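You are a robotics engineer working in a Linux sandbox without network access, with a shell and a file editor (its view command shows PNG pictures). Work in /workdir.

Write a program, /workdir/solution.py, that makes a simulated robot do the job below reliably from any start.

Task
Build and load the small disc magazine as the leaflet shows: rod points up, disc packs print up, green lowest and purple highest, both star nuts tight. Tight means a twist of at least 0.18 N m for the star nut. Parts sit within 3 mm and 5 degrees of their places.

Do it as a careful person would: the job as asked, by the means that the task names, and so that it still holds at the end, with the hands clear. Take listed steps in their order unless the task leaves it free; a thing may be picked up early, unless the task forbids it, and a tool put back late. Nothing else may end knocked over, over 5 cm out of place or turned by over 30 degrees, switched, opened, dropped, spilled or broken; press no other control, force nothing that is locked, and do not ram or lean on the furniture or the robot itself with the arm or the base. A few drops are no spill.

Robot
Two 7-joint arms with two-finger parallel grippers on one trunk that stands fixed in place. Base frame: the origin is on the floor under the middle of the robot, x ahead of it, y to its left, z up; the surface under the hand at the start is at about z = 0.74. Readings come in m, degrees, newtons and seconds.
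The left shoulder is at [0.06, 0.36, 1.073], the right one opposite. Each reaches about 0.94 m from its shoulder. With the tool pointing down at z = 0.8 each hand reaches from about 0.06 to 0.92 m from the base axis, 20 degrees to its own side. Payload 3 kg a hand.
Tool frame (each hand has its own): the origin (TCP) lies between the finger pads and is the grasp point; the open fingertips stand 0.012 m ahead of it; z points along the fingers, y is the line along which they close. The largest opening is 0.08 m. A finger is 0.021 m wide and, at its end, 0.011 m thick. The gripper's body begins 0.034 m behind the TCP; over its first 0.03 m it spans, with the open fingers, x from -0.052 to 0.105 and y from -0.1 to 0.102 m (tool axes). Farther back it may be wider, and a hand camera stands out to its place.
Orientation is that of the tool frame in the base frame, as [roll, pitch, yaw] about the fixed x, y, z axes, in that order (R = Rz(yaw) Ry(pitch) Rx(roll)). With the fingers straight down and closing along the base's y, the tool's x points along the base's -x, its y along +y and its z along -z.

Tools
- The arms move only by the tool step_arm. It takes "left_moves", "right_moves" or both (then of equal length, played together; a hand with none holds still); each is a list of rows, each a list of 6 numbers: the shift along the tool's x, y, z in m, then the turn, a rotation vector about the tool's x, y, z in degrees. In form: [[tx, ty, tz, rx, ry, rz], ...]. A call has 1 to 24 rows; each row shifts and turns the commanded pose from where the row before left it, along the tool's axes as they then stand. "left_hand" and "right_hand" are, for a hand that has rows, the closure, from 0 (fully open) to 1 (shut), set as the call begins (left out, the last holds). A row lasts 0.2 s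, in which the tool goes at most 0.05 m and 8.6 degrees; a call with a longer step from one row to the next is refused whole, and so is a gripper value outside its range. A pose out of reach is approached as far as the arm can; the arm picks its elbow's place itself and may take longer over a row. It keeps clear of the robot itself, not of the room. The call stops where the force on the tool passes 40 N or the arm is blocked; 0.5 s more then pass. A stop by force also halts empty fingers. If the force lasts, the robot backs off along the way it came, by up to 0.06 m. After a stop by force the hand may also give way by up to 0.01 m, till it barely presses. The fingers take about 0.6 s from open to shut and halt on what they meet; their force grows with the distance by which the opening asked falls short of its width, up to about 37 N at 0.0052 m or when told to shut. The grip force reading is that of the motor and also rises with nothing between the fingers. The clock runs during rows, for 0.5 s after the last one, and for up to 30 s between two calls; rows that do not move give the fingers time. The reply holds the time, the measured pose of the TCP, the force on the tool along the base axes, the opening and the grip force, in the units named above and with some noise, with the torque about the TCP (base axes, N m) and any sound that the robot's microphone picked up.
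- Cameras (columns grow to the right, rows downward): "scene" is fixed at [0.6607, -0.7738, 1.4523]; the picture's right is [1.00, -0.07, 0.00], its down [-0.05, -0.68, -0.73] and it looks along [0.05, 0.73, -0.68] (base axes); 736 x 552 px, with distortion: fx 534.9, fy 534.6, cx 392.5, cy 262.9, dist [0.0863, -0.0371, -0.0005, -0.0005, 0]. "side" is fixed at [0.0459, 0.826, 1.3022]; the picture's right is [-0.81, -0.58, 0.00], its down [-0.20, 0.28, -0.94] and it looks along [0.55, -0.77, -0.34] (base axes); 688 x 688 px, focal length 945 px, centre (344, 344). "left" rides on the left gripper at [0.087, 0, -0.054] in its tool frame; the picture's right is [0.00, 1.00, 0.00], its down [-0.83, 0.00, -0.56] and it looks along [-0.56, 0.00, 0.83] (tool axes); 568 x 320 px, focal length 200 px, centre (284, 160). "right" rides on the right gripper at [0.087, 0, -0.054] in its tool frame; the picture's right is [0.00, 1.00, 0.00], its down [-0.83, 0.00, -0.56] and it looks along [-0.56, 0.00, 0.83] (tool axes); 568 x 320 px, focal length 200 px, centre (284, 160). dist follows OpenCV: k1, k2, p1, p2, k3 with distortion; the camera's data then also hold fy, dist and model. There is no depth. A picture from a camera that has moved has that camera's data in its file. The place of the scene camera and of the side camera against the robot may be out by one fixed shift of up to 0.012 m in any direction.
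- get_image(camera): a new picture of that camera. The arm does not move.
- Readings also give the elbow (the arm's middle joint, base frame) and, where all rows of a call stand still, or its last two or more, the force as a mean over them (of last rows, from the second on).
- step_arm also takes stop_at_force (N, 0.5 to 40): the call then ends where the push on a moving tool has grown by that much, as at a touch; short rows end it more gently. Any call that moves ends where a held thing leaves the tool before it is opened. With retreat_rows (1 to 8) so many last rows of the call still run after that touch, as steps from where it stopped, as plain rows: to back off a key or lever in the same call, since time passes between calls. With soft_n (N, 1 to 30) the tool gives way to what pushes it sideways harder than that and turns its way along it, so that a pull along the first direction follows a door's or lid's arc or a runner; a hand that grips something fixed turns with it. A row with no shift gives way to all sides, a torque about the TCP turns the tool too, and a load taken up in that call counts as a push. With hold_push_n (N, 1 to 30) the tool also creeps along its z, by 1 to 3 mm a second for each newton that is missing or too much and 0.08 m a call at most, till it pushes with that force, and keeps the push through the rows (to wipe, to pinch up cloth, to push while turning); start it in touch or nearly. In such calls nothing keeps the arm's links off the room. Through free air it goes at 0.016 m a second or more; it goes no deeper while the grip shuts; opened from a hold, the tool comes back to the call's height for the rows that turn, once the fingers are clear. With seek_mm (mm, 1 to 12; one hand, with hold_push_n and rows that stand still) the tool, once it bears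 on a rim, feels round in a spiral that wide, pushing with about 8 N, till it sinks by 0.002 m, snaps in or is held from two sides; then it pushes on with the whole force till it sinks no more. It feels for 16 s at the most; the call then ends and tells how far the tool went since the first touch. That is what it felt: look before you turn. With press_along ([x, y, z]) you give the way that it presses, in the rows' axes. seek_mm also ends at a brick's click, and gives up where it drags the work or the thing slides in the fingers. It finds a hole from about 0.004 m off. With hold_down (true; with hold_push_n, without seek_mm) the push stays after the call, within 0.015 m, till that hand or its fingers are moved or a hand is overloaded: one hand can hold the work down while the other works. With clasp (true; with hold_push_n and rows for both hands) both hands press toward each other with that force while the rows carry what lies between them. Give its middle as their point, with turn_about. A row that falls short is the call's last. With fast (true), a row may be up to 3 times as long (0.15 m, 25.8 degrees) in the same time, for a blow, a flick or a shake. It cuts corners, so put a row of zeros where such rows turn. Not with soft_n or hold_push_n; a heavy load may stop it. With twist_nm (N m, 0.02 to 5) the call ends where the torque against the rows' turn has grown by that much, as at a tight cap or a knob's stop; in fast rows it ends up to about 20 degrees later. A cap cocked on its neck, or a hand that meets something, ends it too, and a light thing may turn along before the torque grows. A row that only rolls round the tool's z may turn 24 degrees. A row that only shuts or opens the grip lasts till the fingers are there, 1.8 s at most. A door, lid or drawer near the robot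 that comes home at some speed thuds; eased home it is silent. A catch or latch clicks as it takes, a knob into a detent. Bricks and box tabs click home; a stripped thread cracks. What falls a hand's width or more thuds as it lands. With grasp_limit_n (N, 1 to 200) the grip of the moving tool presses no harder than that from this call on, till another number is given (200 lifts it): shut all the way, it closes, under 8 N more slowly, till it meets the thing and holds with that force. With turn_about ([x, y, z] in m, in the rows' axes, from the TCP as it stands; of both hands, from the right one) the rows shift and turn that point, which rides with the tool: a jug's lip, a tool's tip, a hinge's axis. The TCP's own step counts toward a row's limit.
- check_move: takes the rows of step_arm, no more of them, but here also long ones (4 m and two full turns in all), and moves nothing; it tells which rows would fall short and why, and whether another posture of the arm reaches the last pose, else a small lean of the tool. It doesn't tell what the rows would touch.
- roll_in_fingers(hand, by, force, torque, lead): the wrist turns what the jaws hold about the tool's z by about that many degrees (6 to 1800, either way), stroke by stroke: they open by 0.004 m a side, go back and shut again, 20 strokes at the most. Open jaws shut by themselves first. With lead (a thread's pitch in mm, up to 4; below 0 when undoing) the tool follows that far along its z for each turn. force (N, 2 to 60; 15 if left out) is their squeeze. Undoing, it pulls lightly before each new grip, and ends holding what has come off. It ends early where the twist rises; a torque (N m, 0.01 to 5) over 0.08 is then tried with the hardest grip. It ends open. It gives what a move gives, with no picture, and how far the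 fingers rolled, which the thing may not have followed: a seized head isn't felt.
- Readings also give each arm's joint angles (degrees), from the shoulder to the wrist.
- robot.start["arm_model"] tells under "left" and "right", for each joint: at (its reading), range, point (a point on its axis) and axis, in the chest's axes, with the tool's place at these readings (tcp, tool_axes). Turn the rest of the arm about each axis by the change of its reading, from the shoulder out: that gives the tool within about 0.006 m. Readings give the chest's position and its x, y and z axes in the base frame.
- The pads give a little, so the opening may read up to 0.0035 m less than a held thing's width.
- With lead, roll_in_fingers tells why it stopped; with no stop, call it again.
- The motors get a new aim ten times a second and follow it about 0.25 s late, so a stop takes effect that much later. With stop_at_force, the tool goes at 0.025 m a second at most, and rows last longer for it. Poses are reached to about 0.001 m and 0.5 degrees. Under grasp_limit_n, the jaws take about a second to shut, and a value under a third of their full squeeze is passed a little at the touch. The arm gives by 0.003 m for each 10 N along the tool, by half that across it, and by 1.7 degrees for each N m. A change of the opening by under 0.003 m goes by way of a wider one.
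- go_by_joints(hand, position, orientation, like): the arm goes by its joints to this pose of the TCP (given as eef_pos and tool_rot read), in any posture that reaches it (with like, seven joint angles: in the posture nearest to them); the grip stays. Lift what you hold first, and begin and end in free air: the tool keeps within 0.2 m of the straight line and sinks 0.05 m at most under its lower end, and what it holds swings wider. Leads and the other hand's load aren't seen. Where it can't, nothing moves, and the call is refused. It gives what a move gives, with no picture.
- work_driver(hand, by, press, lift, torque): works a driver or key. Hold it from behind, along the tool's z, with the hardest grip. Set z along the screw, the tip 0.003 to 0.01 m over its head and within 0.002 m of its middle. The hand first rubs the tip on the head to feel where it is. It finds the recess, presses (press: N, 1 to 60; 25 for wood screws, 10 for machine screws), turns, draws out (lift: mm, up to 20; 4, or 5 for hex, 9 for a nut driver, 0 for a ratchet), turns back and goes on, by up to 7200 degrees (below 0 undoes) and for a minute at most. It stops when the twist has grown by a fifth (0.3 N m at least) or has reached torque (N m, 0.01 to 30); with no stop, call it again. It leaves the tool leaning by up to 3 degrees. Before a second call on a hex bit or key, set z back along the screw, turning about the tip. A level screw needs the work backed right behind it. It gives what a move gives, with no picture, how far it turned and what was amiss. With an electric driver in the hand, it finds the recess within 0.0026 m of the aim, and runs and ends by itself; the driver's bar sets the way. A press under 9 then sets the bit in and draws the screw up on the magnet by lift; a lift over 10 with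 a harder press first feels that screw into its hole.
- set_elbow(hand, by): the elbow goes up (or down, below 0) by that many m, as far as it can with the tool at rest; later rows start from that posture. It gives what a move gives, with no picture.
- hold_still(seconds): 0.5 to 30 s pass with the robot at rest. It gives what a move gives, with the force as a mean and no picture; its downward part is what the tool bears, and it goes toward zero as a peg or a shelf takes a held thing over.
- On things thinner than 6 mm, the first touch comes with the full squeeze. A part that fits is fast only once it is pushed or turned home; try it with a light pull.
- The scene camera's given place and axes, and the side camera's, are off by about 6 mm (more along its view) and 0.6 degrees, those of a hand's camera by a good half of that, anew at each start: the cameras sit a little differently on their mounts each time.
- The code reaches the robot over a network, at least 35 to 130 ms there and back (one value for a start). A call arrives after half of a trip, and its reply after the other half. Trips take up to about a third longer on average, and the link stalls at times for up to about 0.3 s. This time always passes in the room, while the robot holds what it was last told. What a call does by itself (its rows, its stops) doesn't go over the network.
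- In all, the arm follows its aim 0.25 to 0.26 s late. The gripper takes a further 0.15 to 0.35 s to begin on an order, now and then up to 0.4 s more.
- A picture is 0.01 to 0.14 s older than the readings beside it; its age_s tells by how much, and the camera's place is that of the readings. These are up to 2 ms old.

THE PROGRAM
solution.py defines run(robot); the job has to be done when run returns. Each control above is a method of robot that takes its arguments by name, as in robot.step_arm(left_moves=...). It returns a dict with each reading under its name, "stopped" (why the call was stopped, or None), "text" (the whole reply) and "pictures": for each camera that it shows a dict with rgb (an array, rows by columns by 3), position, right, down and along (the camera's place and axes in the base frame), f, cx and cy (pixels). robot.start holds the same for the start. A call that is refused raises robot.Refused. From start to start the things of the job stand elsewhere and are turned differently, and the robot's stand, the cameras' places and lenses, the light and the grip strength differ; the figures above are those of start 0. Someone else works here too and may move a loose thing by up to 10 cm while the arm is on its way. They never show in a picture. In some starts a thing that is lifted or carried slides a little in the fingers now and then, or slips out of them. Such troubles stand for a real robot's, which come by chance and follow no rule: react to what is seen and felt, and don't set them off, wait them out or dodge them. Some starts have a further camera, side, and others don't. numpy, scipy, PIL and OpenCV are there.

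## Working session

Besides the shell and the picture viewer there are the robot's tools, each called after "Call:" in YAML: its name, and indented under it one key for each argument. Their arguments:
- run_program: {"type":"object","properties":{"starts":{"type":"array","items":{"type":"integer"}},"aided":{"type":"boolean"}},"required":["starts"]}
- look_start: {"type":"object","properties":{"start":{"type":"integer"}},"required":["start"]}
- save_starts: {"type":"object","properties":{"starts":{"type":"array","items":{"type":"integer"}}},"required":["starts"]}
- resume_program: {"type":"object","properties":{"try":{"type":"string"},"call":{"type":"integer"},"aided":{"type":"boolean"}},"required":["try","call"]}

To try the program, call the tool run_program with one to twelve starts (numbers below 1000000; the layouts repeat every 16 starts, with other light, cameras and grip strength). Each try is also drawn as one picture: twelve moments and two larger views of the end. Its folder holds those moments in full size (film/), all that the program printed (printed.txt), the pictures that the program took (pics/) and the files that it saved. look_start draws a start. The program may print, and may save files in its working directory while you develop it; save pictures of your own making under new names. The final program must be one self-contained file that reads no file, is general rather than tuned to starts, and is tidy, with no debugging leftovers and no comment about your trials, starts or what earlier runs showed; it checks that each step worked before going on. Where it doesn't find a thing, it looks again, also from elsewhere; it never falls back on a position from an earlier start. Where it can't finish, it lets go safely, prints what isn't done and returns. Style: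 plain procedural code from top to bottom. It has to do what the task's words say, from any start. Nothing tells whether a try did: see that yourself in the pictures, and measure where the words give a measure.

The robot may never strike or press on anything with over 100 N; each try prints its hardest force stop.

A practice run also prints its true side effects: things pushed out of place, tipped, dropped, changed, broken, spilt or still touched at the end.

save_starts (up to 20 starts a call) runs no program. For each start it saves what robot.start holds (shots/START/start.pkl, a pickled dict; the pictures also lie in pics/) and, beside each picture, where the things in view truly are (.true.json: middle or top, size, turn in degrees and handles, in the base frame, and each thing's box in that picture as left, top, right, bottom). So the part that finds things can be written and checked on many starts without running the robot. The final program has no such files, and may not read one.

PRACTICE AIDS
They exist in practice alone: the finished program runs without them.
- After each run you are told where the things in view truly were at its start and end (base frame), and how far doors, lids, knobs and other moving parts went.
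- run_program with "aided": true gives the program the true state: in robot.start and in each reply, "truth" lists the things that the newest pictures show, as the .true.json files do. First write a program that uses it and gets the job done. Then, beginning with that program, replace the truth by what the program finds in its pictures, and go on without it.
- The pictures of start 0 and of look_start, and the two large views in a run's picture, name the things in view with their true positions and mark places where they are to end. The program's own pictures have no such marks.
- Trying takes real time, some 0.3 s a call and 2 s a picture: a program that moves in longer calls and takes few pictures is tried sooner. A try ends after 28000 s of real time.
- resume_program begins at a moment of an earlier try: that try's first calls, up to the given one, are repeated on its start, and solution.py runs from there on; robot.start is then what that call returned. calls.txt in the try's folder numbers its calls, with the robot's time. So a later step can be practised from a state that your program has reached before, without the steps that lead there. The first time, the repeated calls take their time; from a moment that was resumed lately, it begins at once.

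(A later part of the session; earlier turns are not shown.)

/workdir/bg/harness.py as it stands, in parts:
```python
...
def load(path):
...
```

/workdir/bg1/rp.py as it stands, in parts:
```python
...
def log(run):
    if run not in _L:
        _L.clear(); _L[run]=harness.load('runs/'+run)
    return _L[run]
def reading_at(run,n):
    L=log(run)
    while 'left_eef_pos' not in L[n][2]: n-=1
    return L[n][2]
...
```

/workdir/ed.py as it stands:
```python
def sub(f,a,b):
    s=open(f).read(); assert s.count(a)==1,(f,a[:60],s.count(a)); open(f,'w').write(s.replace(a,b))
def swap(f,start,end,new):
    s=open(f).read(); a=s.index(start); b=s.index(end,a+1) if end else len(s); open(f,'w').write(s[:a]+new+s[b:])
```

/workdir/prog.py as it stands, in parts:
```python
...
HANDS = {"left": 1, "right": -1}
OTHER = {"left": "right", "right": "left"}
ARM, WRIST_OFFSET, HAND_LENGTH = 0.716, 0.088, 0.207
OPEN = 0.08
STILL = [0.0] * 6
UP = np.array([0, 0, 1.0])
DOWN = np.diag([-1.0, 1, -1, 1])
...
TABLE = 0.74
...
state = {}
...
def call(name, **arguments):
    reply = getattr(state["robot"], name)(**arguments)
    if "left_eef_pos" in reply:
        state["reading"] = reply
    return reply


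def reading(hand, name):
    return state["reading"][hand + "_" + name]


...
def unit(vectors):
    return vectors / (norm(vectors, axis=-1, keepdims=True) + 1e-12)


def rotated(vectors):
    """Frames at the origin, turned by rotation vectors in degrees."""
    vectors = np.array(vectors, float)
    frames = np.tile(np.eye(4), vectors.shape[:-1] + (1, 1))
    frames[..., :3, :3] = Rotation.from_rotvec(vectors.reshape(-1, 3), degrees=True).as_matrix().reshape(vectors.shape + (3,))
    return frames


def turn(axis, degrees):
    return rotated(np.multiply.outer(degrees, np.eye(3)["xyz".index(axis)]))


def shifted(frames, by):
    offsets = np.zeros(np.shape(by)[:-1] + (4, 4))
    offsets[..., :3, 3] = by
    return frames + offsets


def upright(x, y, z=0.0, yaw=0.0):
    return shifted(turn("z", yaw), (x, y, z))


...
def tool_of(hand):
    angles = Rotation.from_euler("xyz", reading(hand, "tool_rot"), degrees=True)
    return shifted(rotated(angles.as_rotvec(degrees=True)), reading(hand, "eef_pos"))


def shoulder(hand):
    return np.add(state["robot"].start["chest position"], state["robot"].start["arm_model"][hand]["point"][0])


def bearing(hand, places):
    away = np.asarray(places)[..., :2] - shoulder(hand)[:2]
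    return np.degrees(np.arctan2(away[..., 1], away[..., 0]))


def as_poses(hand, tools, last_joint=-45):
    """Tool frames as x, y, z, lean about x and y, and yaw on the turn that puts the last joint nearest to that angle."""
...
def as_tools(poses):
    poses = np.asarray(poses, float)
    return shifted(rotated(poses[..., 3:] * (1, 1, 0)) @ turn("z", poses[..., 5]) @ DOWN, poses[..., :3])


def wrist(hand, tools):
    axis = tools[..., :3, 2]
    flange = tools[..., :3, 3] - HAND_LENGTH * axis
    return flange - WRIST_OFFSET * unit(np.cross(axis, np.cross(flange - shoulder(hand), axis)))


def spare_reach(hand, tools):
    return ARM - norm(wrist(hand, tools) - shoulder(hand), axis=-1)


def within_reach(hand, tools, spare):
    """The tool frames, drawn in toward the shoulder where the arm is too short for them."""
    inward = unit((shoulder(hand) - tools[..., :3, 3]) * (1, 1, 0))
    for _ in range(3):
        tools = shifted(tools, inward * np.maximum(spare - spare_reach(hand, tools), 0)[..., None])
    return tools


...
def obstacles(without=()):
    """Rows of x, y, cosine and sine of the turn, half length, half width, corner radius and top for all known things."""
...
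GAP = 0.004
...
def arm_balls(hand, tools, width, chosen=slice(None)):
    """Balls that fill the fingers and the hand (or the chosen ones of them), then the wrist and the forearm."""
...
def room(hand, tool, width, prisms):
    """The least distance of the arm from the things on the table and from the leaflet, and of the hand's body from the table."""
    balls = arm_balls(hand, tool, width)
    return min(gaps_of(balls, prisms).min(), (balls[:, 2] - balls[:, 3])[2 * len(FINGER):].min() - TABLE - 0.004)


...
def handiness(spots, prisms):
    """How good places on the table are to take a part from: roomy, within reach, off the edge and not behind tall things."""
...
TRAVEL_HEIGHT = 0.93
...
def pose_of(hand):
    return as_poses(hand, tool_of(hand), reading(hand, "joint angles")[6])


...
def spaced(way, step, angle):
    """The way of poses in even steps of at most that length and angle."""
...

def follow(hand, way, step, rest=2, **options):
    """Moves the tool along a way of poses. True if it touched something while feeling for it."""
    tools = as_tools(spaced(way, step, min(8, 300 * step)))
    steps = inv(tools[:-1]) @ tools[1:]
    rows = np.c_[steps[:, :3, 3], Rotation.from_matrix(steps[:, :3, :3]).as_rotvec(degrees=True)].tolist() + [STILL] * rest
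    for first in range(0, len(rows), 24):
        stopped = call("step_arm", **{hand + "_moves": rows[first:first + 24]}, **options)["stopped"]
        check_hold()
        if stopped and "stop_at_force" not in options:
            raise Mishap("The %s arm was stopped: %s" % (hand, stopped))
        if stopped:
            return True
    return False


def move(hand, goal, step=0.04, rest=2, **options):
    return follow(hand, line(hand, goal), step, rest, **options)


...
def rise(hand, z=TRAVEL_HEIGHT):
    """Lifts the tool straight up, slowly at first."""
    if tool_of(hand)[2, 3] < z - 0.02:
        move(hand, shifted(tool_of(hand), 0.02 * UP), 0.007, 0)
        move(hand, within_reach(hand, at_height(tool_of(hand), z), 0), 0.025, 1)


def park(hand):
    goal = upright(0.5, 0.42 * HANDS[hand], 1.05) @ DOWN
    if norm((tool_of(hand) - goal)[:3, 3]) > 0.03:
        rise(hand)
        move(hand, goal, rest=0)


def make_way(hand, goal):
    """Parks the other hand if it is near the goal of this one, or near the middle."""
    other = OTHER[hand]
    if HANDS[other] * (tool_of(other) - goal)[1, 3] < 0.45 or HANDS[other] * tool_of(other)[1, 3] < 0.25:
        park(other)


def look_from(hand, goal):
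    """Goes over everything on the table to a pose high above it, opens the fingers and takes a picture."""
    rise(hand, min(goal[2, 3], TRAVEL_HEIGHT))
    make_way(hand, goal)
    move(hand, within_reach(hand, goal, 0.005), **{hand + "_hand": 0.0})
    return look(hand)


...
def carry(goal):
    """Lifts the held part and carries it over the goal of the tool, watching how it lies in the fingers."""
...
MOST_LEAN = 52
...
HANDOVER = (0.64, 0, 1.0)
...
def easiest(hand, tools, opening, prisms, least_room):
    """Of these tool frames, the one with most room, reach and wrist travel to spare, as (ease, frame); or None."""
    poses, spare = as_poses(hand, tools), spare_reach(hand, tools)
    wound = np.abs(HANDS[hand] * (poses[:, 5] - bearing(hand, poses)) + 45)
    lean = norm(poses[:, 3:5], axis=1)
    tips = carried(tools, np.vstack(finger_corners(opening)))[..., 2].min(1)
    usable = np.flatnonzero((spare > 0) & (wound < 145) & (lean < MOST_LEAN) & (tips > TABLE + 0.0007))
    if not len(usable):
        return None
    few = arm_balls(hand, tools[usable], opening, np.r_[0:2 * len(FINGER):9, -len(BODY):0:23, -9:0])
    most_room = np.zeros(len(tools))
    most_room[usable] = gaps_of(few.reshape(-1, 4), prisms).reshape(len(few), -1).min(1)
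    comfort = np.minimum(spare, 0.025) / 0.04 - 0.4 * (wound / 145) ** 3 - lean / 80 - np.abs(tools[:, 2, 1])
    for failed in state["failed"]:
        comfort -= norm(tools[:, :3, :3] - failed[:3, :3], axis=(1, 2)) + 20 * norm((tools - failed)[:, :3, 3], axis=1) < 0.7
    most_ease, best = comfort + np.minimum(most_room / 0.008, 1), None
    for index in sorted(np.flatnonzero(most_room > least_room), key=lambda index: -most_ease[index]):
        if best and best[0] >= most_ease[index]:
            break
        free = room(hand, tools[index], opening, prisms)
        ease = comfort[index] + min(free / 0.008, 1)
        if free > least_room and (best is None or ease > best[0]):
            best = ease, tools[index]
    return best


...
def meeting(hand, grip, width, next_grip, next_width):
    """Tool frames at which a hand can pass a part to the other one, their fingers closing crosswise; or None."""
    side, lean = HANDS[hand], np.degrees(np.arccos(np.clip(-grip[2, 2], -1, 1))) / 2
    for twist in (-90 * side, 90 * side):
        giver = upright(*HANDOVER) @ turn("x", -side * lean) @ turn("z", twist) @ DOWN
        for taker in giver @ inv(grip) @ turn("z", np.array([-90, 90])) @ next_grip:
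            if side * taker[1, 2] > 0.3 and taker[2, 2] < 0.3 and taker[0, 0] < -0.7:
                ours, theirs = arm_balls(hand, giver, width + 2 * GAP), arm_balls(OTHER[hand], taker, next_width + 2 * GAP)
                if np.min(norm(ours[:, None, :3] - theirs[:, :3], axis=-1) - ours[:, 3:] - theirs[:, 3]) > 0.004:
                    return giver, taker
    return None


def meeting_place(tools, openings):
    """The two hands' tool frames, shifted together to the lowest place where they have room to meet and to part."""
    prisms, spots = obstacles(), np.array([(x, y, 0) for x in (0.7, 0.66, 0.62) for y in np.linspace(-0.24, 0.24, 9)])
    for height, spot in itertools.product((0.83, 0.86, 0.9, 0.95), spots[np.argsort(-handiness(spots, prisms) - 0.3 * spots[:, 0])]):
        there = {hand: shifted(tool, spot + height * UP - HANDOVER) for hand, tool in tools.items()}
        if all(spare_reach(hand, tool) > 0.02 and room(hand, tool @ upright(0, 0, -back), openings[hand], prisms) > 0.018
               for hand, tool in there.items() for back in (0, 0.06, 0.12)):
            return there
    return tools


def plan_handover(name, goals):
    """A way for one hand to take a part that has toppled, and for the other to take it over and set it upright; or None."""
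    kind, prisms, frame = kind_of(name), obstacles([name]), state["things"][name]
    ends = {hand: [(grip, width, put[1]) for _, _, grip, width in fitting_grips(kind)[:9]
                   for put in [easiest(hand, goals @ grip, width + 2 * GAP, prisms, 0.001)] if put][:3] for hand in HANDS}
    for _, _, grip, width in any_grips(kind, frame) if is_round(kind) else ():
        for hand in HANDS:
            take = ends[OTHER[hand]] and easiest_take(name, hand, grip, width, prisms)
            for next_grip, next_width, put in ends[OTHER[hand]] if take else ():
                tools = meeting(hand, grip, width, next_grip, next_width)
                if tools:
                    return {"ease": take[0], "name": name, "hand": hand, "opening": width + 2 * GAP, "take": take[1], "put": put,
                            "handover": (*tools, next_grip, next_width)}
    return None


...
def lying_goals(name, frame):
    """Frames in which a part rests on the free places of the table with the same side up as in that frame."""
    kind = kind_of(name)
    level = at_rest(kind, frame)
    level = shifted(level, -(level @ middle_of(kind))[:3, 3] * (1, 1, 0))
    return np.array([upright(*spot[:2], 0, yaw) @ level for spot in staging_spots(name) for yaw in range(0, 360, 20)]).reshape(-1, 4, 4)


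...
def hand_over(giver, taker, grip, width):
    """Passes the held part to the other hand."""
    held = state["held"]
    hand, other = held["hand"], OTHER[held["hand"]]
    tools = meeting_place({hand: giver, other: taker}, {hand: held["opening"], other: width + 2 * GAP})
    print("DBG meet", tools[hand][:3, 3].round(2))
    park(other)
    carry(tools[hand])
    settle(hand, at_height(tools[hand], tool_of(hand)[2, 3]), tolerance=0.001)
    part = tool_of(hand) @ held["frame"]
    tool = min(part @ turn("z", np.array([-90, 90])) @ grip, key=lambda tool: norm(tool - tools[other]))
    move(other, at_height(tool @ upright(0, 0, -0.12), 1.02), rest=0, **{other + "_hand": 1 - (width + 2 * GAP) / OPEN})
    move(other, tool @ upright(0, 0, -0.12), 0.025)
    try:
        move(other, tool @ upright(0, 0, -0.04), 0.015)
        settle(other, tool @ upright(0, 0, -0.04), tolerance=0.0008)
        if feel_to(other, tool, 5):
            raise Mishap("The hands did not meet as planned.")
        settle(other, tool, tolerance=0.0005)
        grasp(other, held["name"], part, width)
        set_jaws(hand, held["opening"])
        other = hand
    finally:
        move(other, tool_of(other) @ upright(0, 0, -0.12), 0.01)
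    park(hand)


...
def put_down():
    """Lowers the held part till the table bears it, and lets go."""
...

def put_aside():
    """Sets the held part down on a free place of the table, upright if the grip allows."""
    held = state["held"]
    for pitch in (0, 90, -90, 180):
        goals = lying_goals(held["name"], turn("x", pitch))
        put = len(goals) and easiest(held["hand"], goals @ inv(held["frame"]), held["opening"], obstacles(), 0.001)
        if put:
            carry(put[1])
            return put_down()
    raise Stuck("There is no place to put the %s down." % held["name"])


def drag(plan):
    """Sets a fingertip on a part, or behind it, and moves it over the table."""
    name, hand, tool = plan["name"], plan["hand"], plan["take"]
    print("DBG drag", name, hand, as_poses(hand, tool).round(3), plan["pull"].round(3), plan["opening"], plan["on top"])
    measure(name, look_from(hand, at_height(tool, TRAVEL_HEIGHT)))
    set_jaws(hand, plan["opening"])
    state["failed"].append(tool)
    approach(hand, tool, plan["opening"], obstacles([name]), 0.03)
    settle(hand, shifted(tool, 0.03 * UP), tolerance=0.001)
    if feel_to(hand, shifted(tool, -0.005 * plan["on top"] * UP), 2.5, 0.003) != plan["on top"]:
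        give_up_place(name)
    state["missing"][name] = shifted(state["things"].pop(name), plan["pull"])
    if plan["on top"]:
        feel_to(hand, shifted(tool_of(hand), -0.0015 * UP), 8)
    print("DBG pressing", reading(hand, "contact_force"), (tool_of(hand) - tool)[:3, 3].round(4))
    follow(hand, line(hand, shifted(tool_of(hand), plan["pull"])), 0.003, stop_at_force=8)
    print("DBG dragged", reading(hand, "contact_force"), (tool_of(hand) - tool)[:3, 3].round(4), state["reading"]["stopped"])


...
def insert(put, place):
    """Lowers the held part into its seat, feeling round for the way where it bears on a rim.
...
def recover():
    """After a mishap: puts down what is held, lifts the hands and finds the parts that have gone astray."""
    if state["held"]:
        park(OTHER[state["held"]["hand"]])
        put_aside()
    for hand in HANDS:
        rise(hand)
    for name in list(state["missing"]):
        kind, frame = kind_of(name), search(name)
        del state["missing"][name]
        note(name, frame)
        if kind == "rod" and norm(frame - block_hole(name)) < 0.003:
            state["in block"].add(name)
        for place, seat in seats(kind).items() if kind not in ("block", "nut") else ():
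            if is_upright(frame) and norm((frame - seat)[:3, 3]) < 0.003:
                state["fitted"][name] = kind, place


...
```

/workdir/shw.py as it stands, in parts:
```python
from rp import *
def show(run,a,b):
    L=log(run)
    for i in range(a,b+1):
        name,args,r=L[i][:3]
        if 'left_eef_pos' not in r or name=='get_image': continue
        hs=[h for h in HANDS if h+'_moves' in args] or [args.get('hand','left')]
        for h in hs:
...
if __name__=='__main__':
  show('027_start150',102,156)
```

```bash
cd /workdir; grep -n -i "row\|reach" runs/004_start0/printed.txt | head -20 | cut -c1-900; cat > x.py <<'E'
import pickle,numpy as np,types
from rp import *
rows,am,ch=pickle.load(open('v/joints.pkl','rb'))
state['robot']=types.SimpleNamespace(start={'chest position':ch,'arm_model':am})
out=[]
for run,i,h,p,rot,q,el,why in rows:
    T=shifted(rotated(Rotation.from_euler('xyz',rot,degrees=True).as_rotvec(degrees=True)),p)
    W=wrist(h,T);S=shoulder(h);d=norm(W-S);u=unit(W-S)
    if d>0.72: continue
    a=np.arccos(np.clip((0.3928**2+d*d-0.3266**2)/(2*0.3928*d),-1,1))+np.radians(12.1)
    up=unit(UP-u*u[2]);side=np.cross(u,up)
    f=np.cos(a)*u-np.sin(a)*up
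    e=np.array(el)-S;sw=np.degrees(np.arctan2(e@side,e@up))*HANDS[h]
    j6=np.degrees(np.arccos(f@T[:3,2]))*np.sign(-(T[:3,2]@(np.cos(a)*up+np.sin(a)*u)))
    out.append((j6,q[5],sw,q[4],as_poses(h,T,q[6])[5]*0+q[6],HANDS[h]*(as_poses(h,T,q[6])[5]-bearing(h,p)),q[1],HANDS[h]*p[1],q[0]))
o=np.array(out);pickle.dump(o,open('v/j6.pkl','wb'))
ok=o[:,1]>-10
print('j6 err',np.percentile((o[:,1]-o[:,0])[ok],[0,1,10,50,90,99,100]));print('swivel',np.percentile(o[:,2],[0,1,10,50,90,99,100]))
print('j7 err',np.percentile((o[:,4]-o[:,5])[ok],[0,1,10,50,90,99,100]))
for lo in range(-40,30,5):
    m=(o[:,0]>=lo)&(o[:,0]<lo+5)
    if m.any():print(lo,m.sum(),np.percentile(o[m,1],[0,50,100]),np.percentile(abs(o[m,3]),[0,50,100]))
E
python x.py
```

```text
21:right hand would fall short: row 1 (row 1: the arm is stretched; short by 0.072 m and 13.0 degrees; no clear posture reaches the last pose from here)
22:{'stopped': None, 'text': 'every row is in reach', 'every row is in reach': '', 'truth': [{'name': 'lift cylinder', 'centre': [0.653, 0.13, 0.764], 'size': [0.026, 0.026, 0.049], 'yaw': 120.0, 'tilt': 0, 'foot_top_z': [0.74, 0.789]}, {'name': 'lift plate', 'centre': [0.643, 0.06, 0.747], 'size': [0.05, 0.05, 0.014], 'yaw': -76.0, 'tilt': 0, 'foot_top_z': [0.74, 0.754]}, {'name': 'guide rod', 'centre': [0.795, 0.247, 0.801], 'size': [0.01, 0.01, 0.106], 'yaw': -53.0, 'tilt': 0, 'foot_top_z': [0.748, 0.854]}, {'name': 'guide rod', 'centre': [0.822, 0.21, 0.801], 'size': [0.01, 0.01, 0.106], 'yaw': -53.0, 'tilt': 0, 'foot_top_z': [0.748, 0.854]}, {'name': 'guide rod', 'centre': [0.85, 0.173, 0.801], 'size': [0.01, 0.01, 0.106], 'yaw': -53.0, 'tilt': 0, 'foot_top_z': [0.748, 0.854]}, {'name': 'guide rod', 'centre': [0.878, 0.137, 0.801], 'size': [0.01, 0.01, 0.106], 'yaw': -53.0, 'tilt':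 
23:every row is in reach
24:every row is in reach
j6 err [-27.2308 -13.1196  -0.0334   3.1912  12.9617  30.3199 103.1793]
swivel [-93.6453 -58.1155 -39.6704 -18.1192  42.4078  65.889   88.3389]
j7 err [-96.4342 -56.3167 -26.069    8.7213  22.4322  43.5006  70.0012]
-40 12 [-31.1 -15.5 -13.7] [ 24.4  24.8 164.8]
-35 11 [-33.3  -5.   10.3] [ 33.5  56.  150.7]
-30 7 [33.5 40.9 45.4] [89.8 93.9 99.3]
-25 8 [-1.8 22.4 30. ] [ 24.4 117.3 122.2]
-15 12 [-6.2   7.65 23.6 ] [55.3 61.1 92. ]
-10 6 [-32.7 -29.6  11.5] [ 77.  125.6 138.8]
-5 6 [-33.3  -32.85 -25.7 ] [138.8  139.65 144.  ]
0 3 [-33.7 -33.1 -32.7] [142.8 143.1 143.5]
5 28 [-33.2   8.8  40.2] [  0.7  49.1 149.2]
10 157 [-33.4  16.8  52.5] [  1.1  46.4 162.7]
15 218 [-33.2  23.6  71.5] [  0.2   49.15 164.8 ]
20 338 [-32.9  28.7  71.3] [  2.8  40.7 164.7]
25 385 [23.2 32.2 64.6] [ 2.3 34.7 89.2]
```

```bash
cd /workdir; sed -n 20,30p runs/027_start150/dbg.txt | cut -c1-200; python -c "
from shw import *
show('027_start150',86,103)" | cut -c1-200
```

```text
[81] DBG ends cylinder [np.float64(0.77), np.float64(0.62)]
[81] DBG ends cylinder [np.float64(0.67), np.float64(0.76)]
[81] DBG ends cylinder [np.float64(0.76), np.float64(0.62)]
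[81] DBG supports cylinder [0.12 0.76 0.81 0.76 0.82 0.76 0.81]
[81] DBG search cylinder [0.645 0.009 0.752] 0.82 [0.6459 0.0088 0.7525] [-1.     0.003  0.   ]
[81] DBG FOUND cylinder [0.6459 0.0088 0.7525] tilt 90.0 truth [{'centre': [0.638, 0.008, 0.753], 'yaw': 90.0, 'tilt': 90, 'foot_top_z': [0.736, 0.77]}]
[81] DBG plan cylinder right 0.34 [  0.626   0.009   0.761  -0.133 -50.    179.848] [ 0.66   0.217  0.777 40.    -0.    90.   ] False t 195.5
[85] DBG measure cylinder [-0.7  0.3] 0.77
[88] DBG measure cylinder [-0.7 -0.4] 0.83
[96] DBG grip cylinder right 0.0244 [16.9 -0.  34.4] [0.0, -0.3, 3.0]
[99] DBG slide cylinder 1 4.09 4.09
86 step right 1 [0.626 0.012 0.932] [-180.  -50.    0.] [-90. -45. 118. 121. -34.  -5. -96.] None []
87 step right 9 [0.625 0.008 0.794] [-180.  -50.   -0.] [-93. -68. 122. 115. -26. -15. -85.] None []
89 step right 3 [0.627 0.009 0.796] [-180.  -50.   -0.] [-94. -67. 122. 115. -27. -14. -85.] None []
90 step right 8 [0.628 0.01  0.762] [-180.  -50.   -0.] [-94. -72. 123. 112. -25. -15. -83.] None []
91 step right 3 [0.627 0.01  0.761] [-180.  -50.   -0.] [-94. -73. 123. 112. -24. -16. -83.] None []
92 step right 3 [0.626 0.008 0.76 ] [-180.  -50.   -0.] [-94. -73. 123. 112. -24. -16. -83.] None []
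93 step right 3 [0.626 0.008 0.76 ] [-180.  -50.   -0.] [-94. -73. 123. 112. -24. -16. -83.] None []
94 step right 3 [0.627 0.009 0.762] [-180.  -50.   -0.] [-94. -73. 123. 112. -25. -16. -83.] None []
95 step right 3 [0.626 0.009 0.762] [-180.  -50.   -0.] [-94. -73. 123. 113. -24. -16. -83.] None []
96 step right 1 [0.626 0.009 0.762] [180. -50.   0.] [-94. -72. 123. 112. -25. -15. -83.] None []
97 step right 3 [0.626 0.008 0.781] [180. -50.   0.] [-94. -69. 122. 114. -27. -15. -84.] None []
98 step right 2 [0.626 0.008 0.802] [180. -50.   0.] [-94. -66. 122. 115. -29. -14. -85.] None []
100 step right 24 [0.614 0.111 0.82 ] [-149.    6.  -52.] [-134.  -62.  161.   60. -140.  -33.   65.] None ['right hand out of reach, approached as far as the arm can: row 16 (row 16: joint 3, 6 at it
101 step right 4 [0.614 0.111 0.819] [-149.    7.  -52.] [-134.  -62.  161.   59. -139.  -33.   66.] None ['right hand out of reach, approached as far as the arm can: row 1 (row 1: joint 3, 6 at its e
103 step right 22 [0.614 0.112 0.778] [-149.    7.  -52.] [-132.  -67.  154.   60. -126.  -32.   57.] stopped in row 16 (right hand): the force on the tool changed by as much as was asked; the command
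```

```bash
cd /workdir; cat > x.py <<'E'
from rp import *
run='027_start143'
L=log(run); state['robot']=types.SimpleNamespace(start=L[0][2]); 
state['reading']=reading_at(run,177)
A,B=tool_of('left'),tool_of('right')
print(inv(A)@B)
for w1 in (0.009,0.018):
  for w2 in (0.009,0.014,0.018):
    o,t=arm_balls('left',A,w1),arm_balls('right',B,w2)
    d=norm(o[:,None,:3]-t[:,:3],axis=-1)-o[:,3:]-t[:,3]
    print(w1,w2,d.min().round(4),np.unravel_index(d.argmin(),d.shape))
for n in (160,164,167,170,177,178,179):
    r=L[n][2]; print(n,L[n][0],[ (t['centre'],t['yaw'],t['tilt']) for t in r.get('truth',[]) if t['name']=='guide rod'], r.get('left_width'),r.get('right_width'),r.get('left_contact_force'),r.get('right_contact_force'))
state['reading']=reading_at(run,170)
print(tool_of('left'))
E
python x.py | cut -c1-420; ls runs/027_start143/film runs/027_start143/pics | tail -22
```

```text
[[ 0.2392 -0.3448  0.9077 -0.0212]
 [-0.967   0.0004  0.2549  0.0004]
 [-0.0883 -0.9387 -0.3333  0.0102]
 [ 0.      0.      0.      1.    ]]
0.009 0.009 -0.0005 (np.int64(72), np.int64(126))
0.009 0.014 0.0015 (np.int64(72), np.int64(126))
0.009 0.018 0.0027 (np.int64(78), np.int64(54))
0.018 0.009 0.0018 (np.int64(0), np.int64(72))
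0.018 0.014 0.0033 (np.int64(0), np.int64(72))
0.018 0.018 0.0048 (np.int64(0), np.int64(72))
160 get_image [([0.805, 0.376, 0.801], -92.0, 0), ([0.674, 0.103, 0.764], 117.0, 68), ([0.801, 0.284, 0.801], -92.0, 0), ([0.8, 0.238, 0.801], -92.0, 0)] None None None None
164 step_arm [([0.805, 0.376, 0.801], -92.0, 0), ([0.674, 0.103, 0.764], 118.0, 68), ([0.801, 0.284, 0.801], -92.0, 0), ([0.8, 0.238, 0.801], -92.0, 0)] 0.0094 0.0801 [0.3, -0.3, 0.5] [0.1, 1.1, 0.2]
167 get_image [([0.805, 0.376, 0.801], -92.0, 0), ([0.675, 0.104, 0.811], 117.0, 68), ([0.801, 0.284, 0.801], -92.0, 0), ([0.8, 0.238, 0.801], -92.0, 0)] None None None None
170 get_image [([0.805, 0.376, 0.801], -92.0, 0), ([0.66, -0.168, 0.818], 142.0, 124), ([0.801, 0.284, 0.801], -92.0, 0), ([0.8, 0.238, 0.801], -92.0, 0)] None None None None
177 step_arm [([0.805, 0.376, 0.801], -92.0, 0), ([0.66, -0.168, 0.818], 142.0, 124), ([0.801, 0.284, 0.801], -92.0, 0), ([0.8, 0.238, 0.801], -92.0, 0)] 0.0094 0.0141 [0.6, 0.0, -0.9] [0.6, -0.7, -0.1]
178 step_arm [([0.805, 0.376, 0.801], -92.0, 0), ([0.66, -0.169, 0.818], 142.0, 124), ([0.801, 0.284, 0.801], -92.0, 0), ([0.8, 0.238, 0.801], -92.0, 0)] 0.0094 0.0181 [-0.4, -0.5, -0.3] [-0.2, -0.3, 0.5]
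179 step_arm [([0.805, 0.376, 0.801], -92.0, 0), ([0.66, -0.169, 0.818], 142.0, 124), ([0.801, 0.284, 0.801], -92.0, 0), ([0.8, 0.238, 0.801], -92.0, 0)] 0.0094 0.0181 [-0.7, 0.6, -1.0] [0.2, -1.0, 0.4]
[[ 0.      1.      0.0017  0.6603]
 [ 0.5721  0.0014 -0.8202 -0.1801]
 [-0.8202  0.001  -0.5721  0.8298]
 [ 0.      0.      0.      1.    ]]
167_left.json
167_left.png
170_left.json
170_left.png
172_left.json
172_left.png
174_left.json
174_left.png
176_left.json
176_left.png
178_left.json
178_left.png
181_left.json
181_left.png
184_left.json
184_left.png
189_left.json
189_left.png
196_left.json
196_left.png
200_left.json
200_left.png
```

View /workdir/runs/027_start150/film.png

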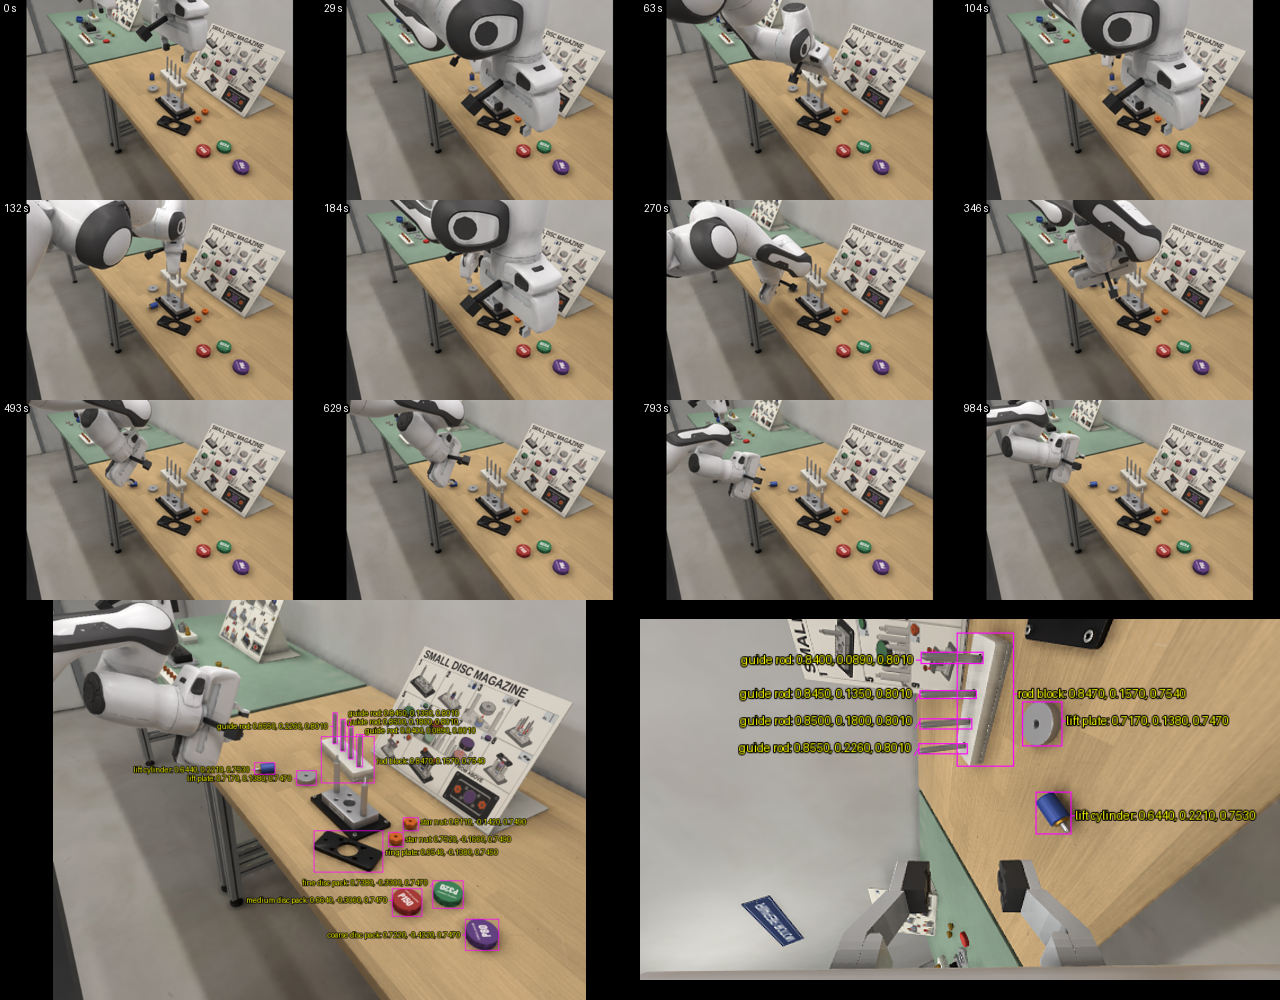

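```bash
cd /workdir; cp prog.py old/prog_027.py; for i in 1 2 3 4 5 6; do cp p$i.py old/p${i}_027.py; done
cat > /tmp/e.py <<'E'
import sys; sys.path.insert(0,'/workdir')
from ed import *
sub('p1.py','''ARM, WRIST_OFFSET, HAND_LENGTH = 0.716, 0.088, 0.207''','''UPPER_ARM, LOWER_ARM, ARM, WRIST_OFFSET, HAND_LENGTH = 0.327, 0.393, 0.716, 0.088, 0.207''')
sub('p1.py','''def within_reach(''','''def wrist_bend(hand, tools):
    """The sine of the angle by which the tool points below the forearm, when the elbow is up."""
    away = wrist(hand, tools) - shoulder(hand)
    span = norm(away, axis=-1, keepdims=True)
    dip = np.arccos(np.minimum((LOWER_ARM ** 2 + span ** 2 - UPPER_ARM ** 2) / (2 * LOWER_ARM * span), 1)) + np.radians(12)
    over = np.cos(dip) * unit(np.cross(np.cross(away, UP), away)) + np.sin(dip) * away / span
    return -np.sum(over * tools[..., :3, 2], -1)


def within_reach(''')
sub('p3.py','''def follow(hand, way, step, rest=2, **options):
    """Moves the tool along a way of poses. True if it touched something while feeling for it."""
    tools = as_tools(spaced(way, step, min(8, 300 * step)))
    steps = inv(tools[:-1]) @ tools[1:]
    rows = np.c_[steps[:, :3, 3], Rotation.from_matrix(steps[:, :3, :3]).as_rotvec(degrees=True)].tolist() + [STILL] * rest
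''','''def as_rows(way):
    tools = as_tools(way)
    steps = inv(tools[:-1]) @ tools[1:]
    return np.c_[steps[:, :3, 3], Rotation.from_matrix(steps[:, :3, :3]).as_rotvec(degrees=True)].tolist()


def reachable(legs):
    """Whether the arms can make up to four moves in turn, each given as (hand, tool frame)."""
    poses, rows = {hand: pose_of(hand) for hand in HANDS}, {hand: [] for hand in HANDS}
    for hand, goal in legs:
        way = np.linspace(poses[hand], as_poses(hand, goal), 7)
        poses[hand] = way[-1]
        rows[hand] += as_rows(way)
        rows[OTHER[hand]] += [STILL] * 6
    text = call("check_move", left_moves=rows["left"], right_moves=rows["right"])["text"]
    print("DBG check", legs[0][1][:3, 3].round(2), text[:200])
    return "fall short" not in text


def follow(hand, way, step, rest=2, **options):
    """Moves the tool along a way of poses. True if it touched something while feeling for it."""
    rows = as_rows(spaced(way, step, min(8, 300 * step))) + [STILL] * rest
''')
swap('p3.py','def park(hand):','def make_way','''def twisted(hand):
    """Whether the arm has wound itself into a posture in which its joints have little travel left."""
    first, _, third, _, fifth, sixth, _ = reading(hand, "joint angles")
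    return max(abs(first), abs(third), abs(fifth)) > 85 or sixth < 0


def park(hand):
    """Takes the hand to its own side, high over the table, and the arm back to its first posture."""
    goal = upright(0.6, 0.52 * HANDS[hand], 1.05) @ DOWN
    if norm((tool_of(hand) - goal)[:3, 3]) > 0.03:
        rise(hand)
        move(hand, goal, rest=0)
    if norm((tool_of(hand) - goal)[:3, 3]) > 0.03 or twisted(hand):
        print("DBG untwist", hand, reading(hand, "eef_pos"), reading(hand, "joint angles"))
        try:
            call("go_by_joints", hand=hand, position=goal[:3, 3].tolist(), orientation=[180, 0, 180],
                 like=state["robot"].start[hand + "_joint angles"])
            print("DBG untwisted", reading(hand, "eef_pos"), reading(hand, "joint angles"), state["reading"]["stopped"])
        except state["robot"].Refused as refusal:
            print("The %s arm keeps its posture." % hand, refusal)


''')
sub('p3.py','''    rise(hand, min(goal[2, 3], TRAVEL_HEIGHT))
    make_way(hand, goal)
''','''    rise(hand, min(goal[2, 3], TRAVEL_HEIGHT))
    if twisted(hand):
        park(hand)
    make_way(hand, goal)
''')
sub('p5.py','''    usable = np.flatnonzero((spare > 0) & (wound < 145) & (lean < MOST_LEAN) & (tips > TABLE + 0.0007))
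''','''    failures = sum(norm(tools[:, :3, :3] - failed[:3, :3], axis=(1, 2)) + 20 * norm((tools - failed)[:, :3, 3], axis=1) < 0.7
                   for failed in state["failed"])
    usable = np.flatnonzero((spare > 0) & (wound < 145) & (lean < MOST_LEAN) & (wrist_bend(hand, tools) > 0.05)
                            & (tips > TABLE + 0.0007) & (failures < 3))
''')
sub('p5.py',''' - np.abs(tools[:, 2, 1])
    for failed in state["failed"]:
        comfort -= norm(tools[:, :3, :3] - failed[:3, :3], axis=(1, 2)) + 20 * norm((tools - failed)[:, :3, 3], axis=1) < 0.7
''',''' - np.abs(tools[:, 2, 1]) - failures
''')
sub('p5.py','''                ours, theirs = arm_balls(hand, giver, width + 2 * GAP), arm_balls(OTHER[hand], taker, next_width + 2 * GAP)
''','''                ours, theirs = arm_balls(hand, giver, width), arm_balls(OTHER[hand], taker, next_width)
''')
swap('p5.py','def meeting_place(','def plan_handover','''def meeting_place(giver, tools, openings):
    """The two hands' tool frames, shifted together to the lowest place where they can meet and part."""
    prisms, spots = obstacles(), np.array([(x, y, 0) for x in (0.7, 0.66, 0.62) for y in np.linspace(-0.18, 0.18, 7)])
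    scores = handiness(spots, prisms) + 0.3 * spots[:, 0] - 0.1 * np.abs(spots[:, 1])
    for height, spot in itertools.product((0.83, 0.86, 0.9, 0.95), spots[np.argsort(-scores)]):
        there = {hand: shifted(tool, spot + height * UP - HANDOVER) for hand, tool in tools.items()}
        legs = [(hand, there[hand] @ upright(0, 0, -back)) for hand, back in ((giver, 0), (OTHER[giver], 0.12), (OTHER[giver], 0), (giver, 0.12))]
        if all(spare_reach(hand, tool) > 0.02 and room(hand, tool @ upright(0, 0, -back), openings[hand], prisms) > 0.018
               for hand, tool in there.items() for back in (0, 0.06, 0.12)) and reachable(legs):
            return there
    return tools


''')
sub('p6.py','''    tools = meeting_place({hand: giver, other: taker}, {hand: held["opening"], other: width + 2 * GAP})
    print("DBG meet", tools[hand][:3, 3].round(2))
    park(other)
''','''    park(other)
    tools = meeting_place(hand, {hand: giver, other: taker}, {hand: held["opening"], other: width + 2 * GAP})
    print("DBG meet", tools[hand][:3, 3].round(2))
''')
swap('p6.py','def put_aside():','def drag(','''def put_aside():
    """Sets the held part down on a free place of the table, upright if the grip allows."""
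    held = state["held"]
    park(OTHER[held["hand"]])
    for lift, pitch in itertools.product((0, 0.008, 0.02), (0, 90, -90, 180)):
        goals = shifted(lying_goals(held["name"], turn("x", pitch)), lift * UP)
        put = len(goals) and easiest(held["hand"], goals @ inv(held["frame"]), held["opening"], obstacles(), 0.001)
        if put:
            carry(put[1])
            break
    put_down()


''')
sub('p6.py','''    if state["held"]:
        park(OTHER[state["held"]["hand"]])
        put_aside()
    for hand in HANDS:
        rise(hand)''','''    if state["held"]:
        put_aside()
    for hand in HANDS:
        rise(hand)''')
sub('p6.py','''    if state["held"]:
        park(OTHER[state["held"]["hand"]])
        put_aside()
    for hand in HANDS:
        park(hand)''','''    if state["held"]:
        put_aside()
    for hand in HANDS:
        park(hand)''')
E
python /tmp/e.py && ./mk.sh; cat t10.py | head -50; cat t17.py; cat harness.py
```

```text
import prog
from prog import *
from data import *
import types,time,sys,pickle,os
np.set_printoptions(suppress=True,linewidth=200,precision=3)
NAME={'cylinder':'lift cylinder','plate':'lift plate','green':'fine disc pack','red':'medium disc pack','purple':'coarse disc pack','ring':'ring plate','nut':'star nut','block':'rod block'}
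BY=[-.03,.17,.07,-.03,.07,.07,-.03,-.13,-.03,-.13,.02,.02,-.03,-.03,.02,.07]
def world(s):
    f=f'v/world{s}.pkl'
    if not os.path.exists(f):
        st=harness.load(f'runs/0{12 if s<8 else 13}_start{s}')[0][2]; st=dict(st); st.pop('pictures')
        state.update(robot=types.SimpleNamespace(start=st),reading=st,mounts={})
        views=[]
        for c,rd,p,t in survey(s):
            if c in HANDS: state['reading']=rd; views.append(as_view(c,p))
        map_table(views)
        pickle.dump((st,truths(s),state['bare'],state['far edge']),open(f,'wb'))
    st,T,bare,edge=pickle.load(open(f,'rb'))
    B=upright(.73,BY[s],TABLE)
    state.clear(); state.update({"robot":types.SimpleNamespace(start=st),"reading":st,"mounts":{},"bases":{'left':B,'right':B},"fitted":{},"missing":{},"held":None,"in block":set(BLOCK_HOLES),"shifted":set(),"failed":[],"things":{'base':B},"bare":bare,"far edge":edge,"inside":cv2.distanceTransform(np.uint8((MAP_X>.53)&(MAP_X<edge)),cv2.DIST_L2,5)*CELL})
    n=0
    for t in T:
        k=[k for k,m in NAME.items() if m==t['name']]
        if not k:continue
        k=k[0];F=upright(*t['centre'][:2],TABLE,t['yaw']+(90 if k=='ring' else 0))
        if k=='nut':n+=1;k='nut %d'%n
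        note(k,F)
def show(p):
    if p is None:return None
    h=p['hand'];a=as_poses(h,p['take']);b=as_poses(OTHER[h] if 'handover' in p else h,p['put'])
    return '%s:%s e%.1f l%d y%d>l%d y%d%s'%(p['name'],h[0],p['ease'],norm(a[3:5]).round(),a[5],norm(b[3:5]).round(),b[5],' HO' if 'handover' in p else '')
out=[]
def teleport(plan):
    name=plan['name'];F=state['things'][name]
    if 'handover' in plan: G=plan['put']@inv(plan['handover'][2])
    else: G=plan['put']@squared(inv(plan['take'])@F)
    state['in block'].discard(name);return G
def m_shift(plan):
    if 'pull' in plan:
        note(plan['name'],shifted(state['things'][plan['name']],0.75*plan['pull']));out.append(('DRAG' if plan['on top'] else 'SWEEP')+' %s %s %s %s'%(plan['name'],plan['opening'],plan['pull'].round(2),as_poses(plan['hand'],plan['take'])[3:].round()));return
    G=at_rest(kind_of(plan['name']),teleport(plan));note(plan['name'],G);state['shifted'].add(plan['name']);out.append('SHIFT '+show(plan)+' to %s'%G[:2,3].round(2))
def m_install(plan):
    name=plan['name'];kind=kind_of(name);place,seat=next(iter(seats(kind).items()));teleport(plan)
    note(name,seat);state['fitted'][name]=kind,place
    if plan['ease']<1.5 or 'handover' in plan:out.append(show(plan))
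prog.shift=m_shift;prog.install=m_install;prog.recover=lambda:None
if __name__=='__main__':
  for s in map(int,sys.argv[1:]) if sys.argv[1:] else range(16):
    world(s);t0=time.time();out.clear()
    try:
"""synthetic resting poses of a dropped rod on real layouts"""
from t10 import *
import copy
def rod_state(s,k):
    f=f'v/rodstate{s}_{k}.pkl'
    world(s)
    if not os.path.exists(f):
        for step in range(2):persist(do_step,step)
        for j in range(4):
            keep={}
            def grab(plan):
                keep.update(st=copy.deepcopy({a:b for a,b in state.items() if a in('things','fitted','in block','shifted')}),name=plan['name'],seat=next(iter(seats('rod').values())));m_install(plan)
            prog.install=grab;persist(do_step,2+j);prog.install=m_install
            pickle.dump(keep,open(f'v/rodstate{s}_{j}.pkl','wb'))
    keep=pickle.load(open(f,'rb'));state.update(keep['st']);return keep['name'],keep['seat']
def drop(seed):
    rng=np.random.default_rng(seed);s=seed%16;k=int(rng.integers(4));name,seat=rod_state(s,k)
    home=state['things'].pop(name);state['in block'].discard(name);prisms=obstacles()
    while True:
        t=rng.uniform(.1,1);p=home[:2,3]*(1-t)+seat[:2,3]*t;a=rng.uniform(0,2*np.pi);d=np.array([np.cos(a),np.sin(a)])
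        m=p+d*rng.uniform(0,.06)+np.array([-d[1],d[0]])*rng.normal()*.035
        u=np.linspace(-.053,.053,41);pts=np.c_[m+u[:,None]*d,np.full(41,TABLE)]
        side,_=offsets(pts,prisms);h=np.where(side<.0045,prisms[:,-1:]-.0007,TABLE).max(0)
        if h.max()>TABLE+.03 or (np.interp(pts[:,1],MAP_Y[0],state['far edge'])-pts[:,0]).min()<.008 or pts[:,0].min()<.54:continue
        slopes=np.linspace(-.6,.6,121);z=(h[None]-slopes[:,None]*u).max(1);i=np.argmin(z+1e-4*np.abs(slopes))
        axis=unit(np.r_[d,slopes[i]]);M=shifted(rotated(180*unit(axis+UP)),(*m,z[i]+.005/np.hypot(*axis[:2])))
        F=M@inv(middle_of('rod'))
        if h.max()>TABLE+.001 and rng.random()<.6:continue
        note(name,F);return name,k,'flat' if h.max()<TABLE+.001 else 'on%d'%round((z[i]-TABLE)*1000)
if __name__=='__main__':
  for seed in (range(int(sys.argv[1]),int(sys.argv[2])) if len(sys.argv)==3 else map(int,sys.argv[2:])):
    name,k,how=drop(seed);M=state['things'][name]@middle_of('rod');t0=time.time();out.clear()
    try:persist(do_step,2+k)
    except Stuck as e:out.append('STUCK %s'%e)
    print(seed,k,how,(M-state['things']['base'])[:2,3].round(2),M[:2,2].round(1),round(time.time()-t0),'; '.join(out),flush=True)
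import pickle, time
class Log:
    """development only: records every call and reply"""
    def __init__(s, robot):
        s._r=robot; s.start=robot.start; s.Refused=robot.Refused; s._f=open('log.pkl','wb'); s.n=0; s.last=robot.start
        pickle.dump(('start',{},robot.start),s._f)
    def __getattr__(s,name):
        def call(**kw):
            s.n+=1
            r=getattr(s._r,name)(**kw)
            s.last=r
            pickle.dump((name,kw,r),s._f); s._f.flush()
            if s._f.tell()>35e6: s._f=open('log%04d.pkl'%s.n,'wb')
            return r
        return call
def load(path):
    import glob
    out=[]
    for name in [path+'/log.pkl']+sorted(glob.glob(path+'/log[0-9]*.pkl')):
        with open(name,'rb') as f:
            while True:
                try: out.append(pickle.load(f))
                except EOFError: break
    return out
def pictures(path):
    """(camera, readings, picture, truth)"""
    out=[];rd=None
    for n,kw,r in load(path):
        if 'left_eef_pos' in r: rd=r
        if n=='get_image': out.append((kw['camera'],rd,r['pictures'][kw['camera']],r.get('truth')))
    return out
```

```bash
cd /workdir; ls -lt v/*.txt | head; cat bgrun.sh; ./bgrun.sh bg1 o1.txt t17.py 0 64; time python t10.py 2>&1 | cut -c1-330
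```

```text
-rw-r--r-- 1 agent agent 2601 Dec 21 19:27 v/o1.txt
-rw-r--r-- 1 agent agent 3370 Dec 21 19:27 v/o2.txt
-rw-r--r-- 1 agent agent 1097 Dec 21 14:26 v/r3.txt
-rw-r--r-- 1 agent agent 5650 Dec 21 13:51 v/r2.txt
-rw-r--r-- 1 agent agent 4441 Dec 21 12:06 v/r1.txt
#!/bin/sh
# bgrun.sh dir outfile script args...
d=$1; o=$2; shift; shift
mkdir -p $d; cp prog.py t1?.py t2?.py rp.py data.py harness.py $d/ 2>/dev/null; cd $d; for x in v runs shots cases rods; do ln -sfn ../$x $x; done
OMP_NUM_THREADS=1 nohup python "$@" > ../v/$o 2>&1 &
0 12 SHIFT nut 1:r e3.2 l0 y83>l0 y90 to [0.62 0.17]; SHIFT nut 2:r e1.2 l20 y26>l20 y70 to [ 0.6  -0.03]
1 25 SHIFT plate:l e2.3 l15 y-4>l15 y-90 to [ 0.62 -0.19]; SHIFT ring:r e2.2 l20 y86>l20 y60 to [ 0.63 -0.21]; SHIFT nut 1:l e1.5 l20 y-17>l20 y-70 to [ 0.75 -0.03]; SHIFT nut 2:l e3.0 l10 y-2>l10 y-50 to [0.62 0.33]
2 4 
3 5 
4 38 DRAG plate 0 [ 0.01 -0.06  0.  ] [ 21. -14. 150.]; SHIFT plate:r e2.6 l15 y-12>l15 y50 to [ 0.72 -0.29]; SHIFT nut 2:l e2.2 l0 y2>l0 y-70 to [0.6  0.03]; DRAG nut 1 0.08 [-0.02  0.13  0.  ] [-28. -21. -30.]; SHIFT nut 1:l e2.5 l20 y-11>l20 y-90 to [ 0.62 -0.15]
5 11 SHIFT ring:l e2.7 l0 y-77>l0 y-60 to [0.62 0.3 ]
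6 7 SHIFT ring:r e2.4 l0 y116>l0 y90 to [0.62 0.14]
7 7 
8 9 SHIFT green:r e3.1 l5 y7>l5 y49 to [ 0.8  -0.29]; SHIFT nut 1:r e3.2 l0 y66>l0 y90 to [0.62 0.11]; SHIFT nut 2:l e2.2 l30 y-183>l30 y-50 to [0.65 0.35]
9 17 SHIFT cylinder:l e3.2 l0 y-58>l0 y-70 to [0.62 0.11]; DRAG ring 0 [-0.   -0.13  0.  ] [ -7. -21. 165.]; SHIFT nut 1:r e2.7 l20 y-2>l20 y90 to [0.62 0.18]
10 23 SHIFT cylinder:l e1.5 l8 y-3>l5 y-30 to [0.62 0.42]; SHIFT nut 2:r e3.0 l10 y43>l10 y49 to [ 0.7  -0.32]
11 22 SHIFT green:r e3.0 l10 y10>l10 y50 to [ 0.8 -0.3]; SHIFT ring:r e1.0 l20 y60>l20 y60 to [ 0.66 -0.21]; SHIFT nut 1:l e0.1 l13 y-19>l10 y-70 to [0.6  0.14]; SHIFT nut 2:l e-0.8 l31 y-206>l30 y-50 to [0.69 0.28]
12 7 SHIFT nut 2:r e3.0 l10 y34>l10 y50 to [ 0.62 -0.34]
13 10 SHIFT green:r e1.5 l45 y183>l45 y49 to [ 0.69 -0.3 ]; SHIFT nut 1:l e1.4 l30 y-195>l30 y-50 to [0.61 0.32]
14 11 SHIFT red:l e0.9 l10 y-186>l10 y-50 to [0.62 0.32]; SHIFT nut 2:r e3.0 l10 y2>l10 y90 to [0.62 0.18]
15 31 SHIFT cylinder:l e1.6 l40 y-169>l40 y-50 to [0.63 0.39]; SHIFT red:r e1.4 l40 y177>l40 y70 to [ 0.62 -0.1 ]; SHIFT nut 1:l e0.8 l10 y-200>l10 y-50 to [0.65 0.33]
real	3m58.775s
user	3m51.025s
sys	0m1.208s
```

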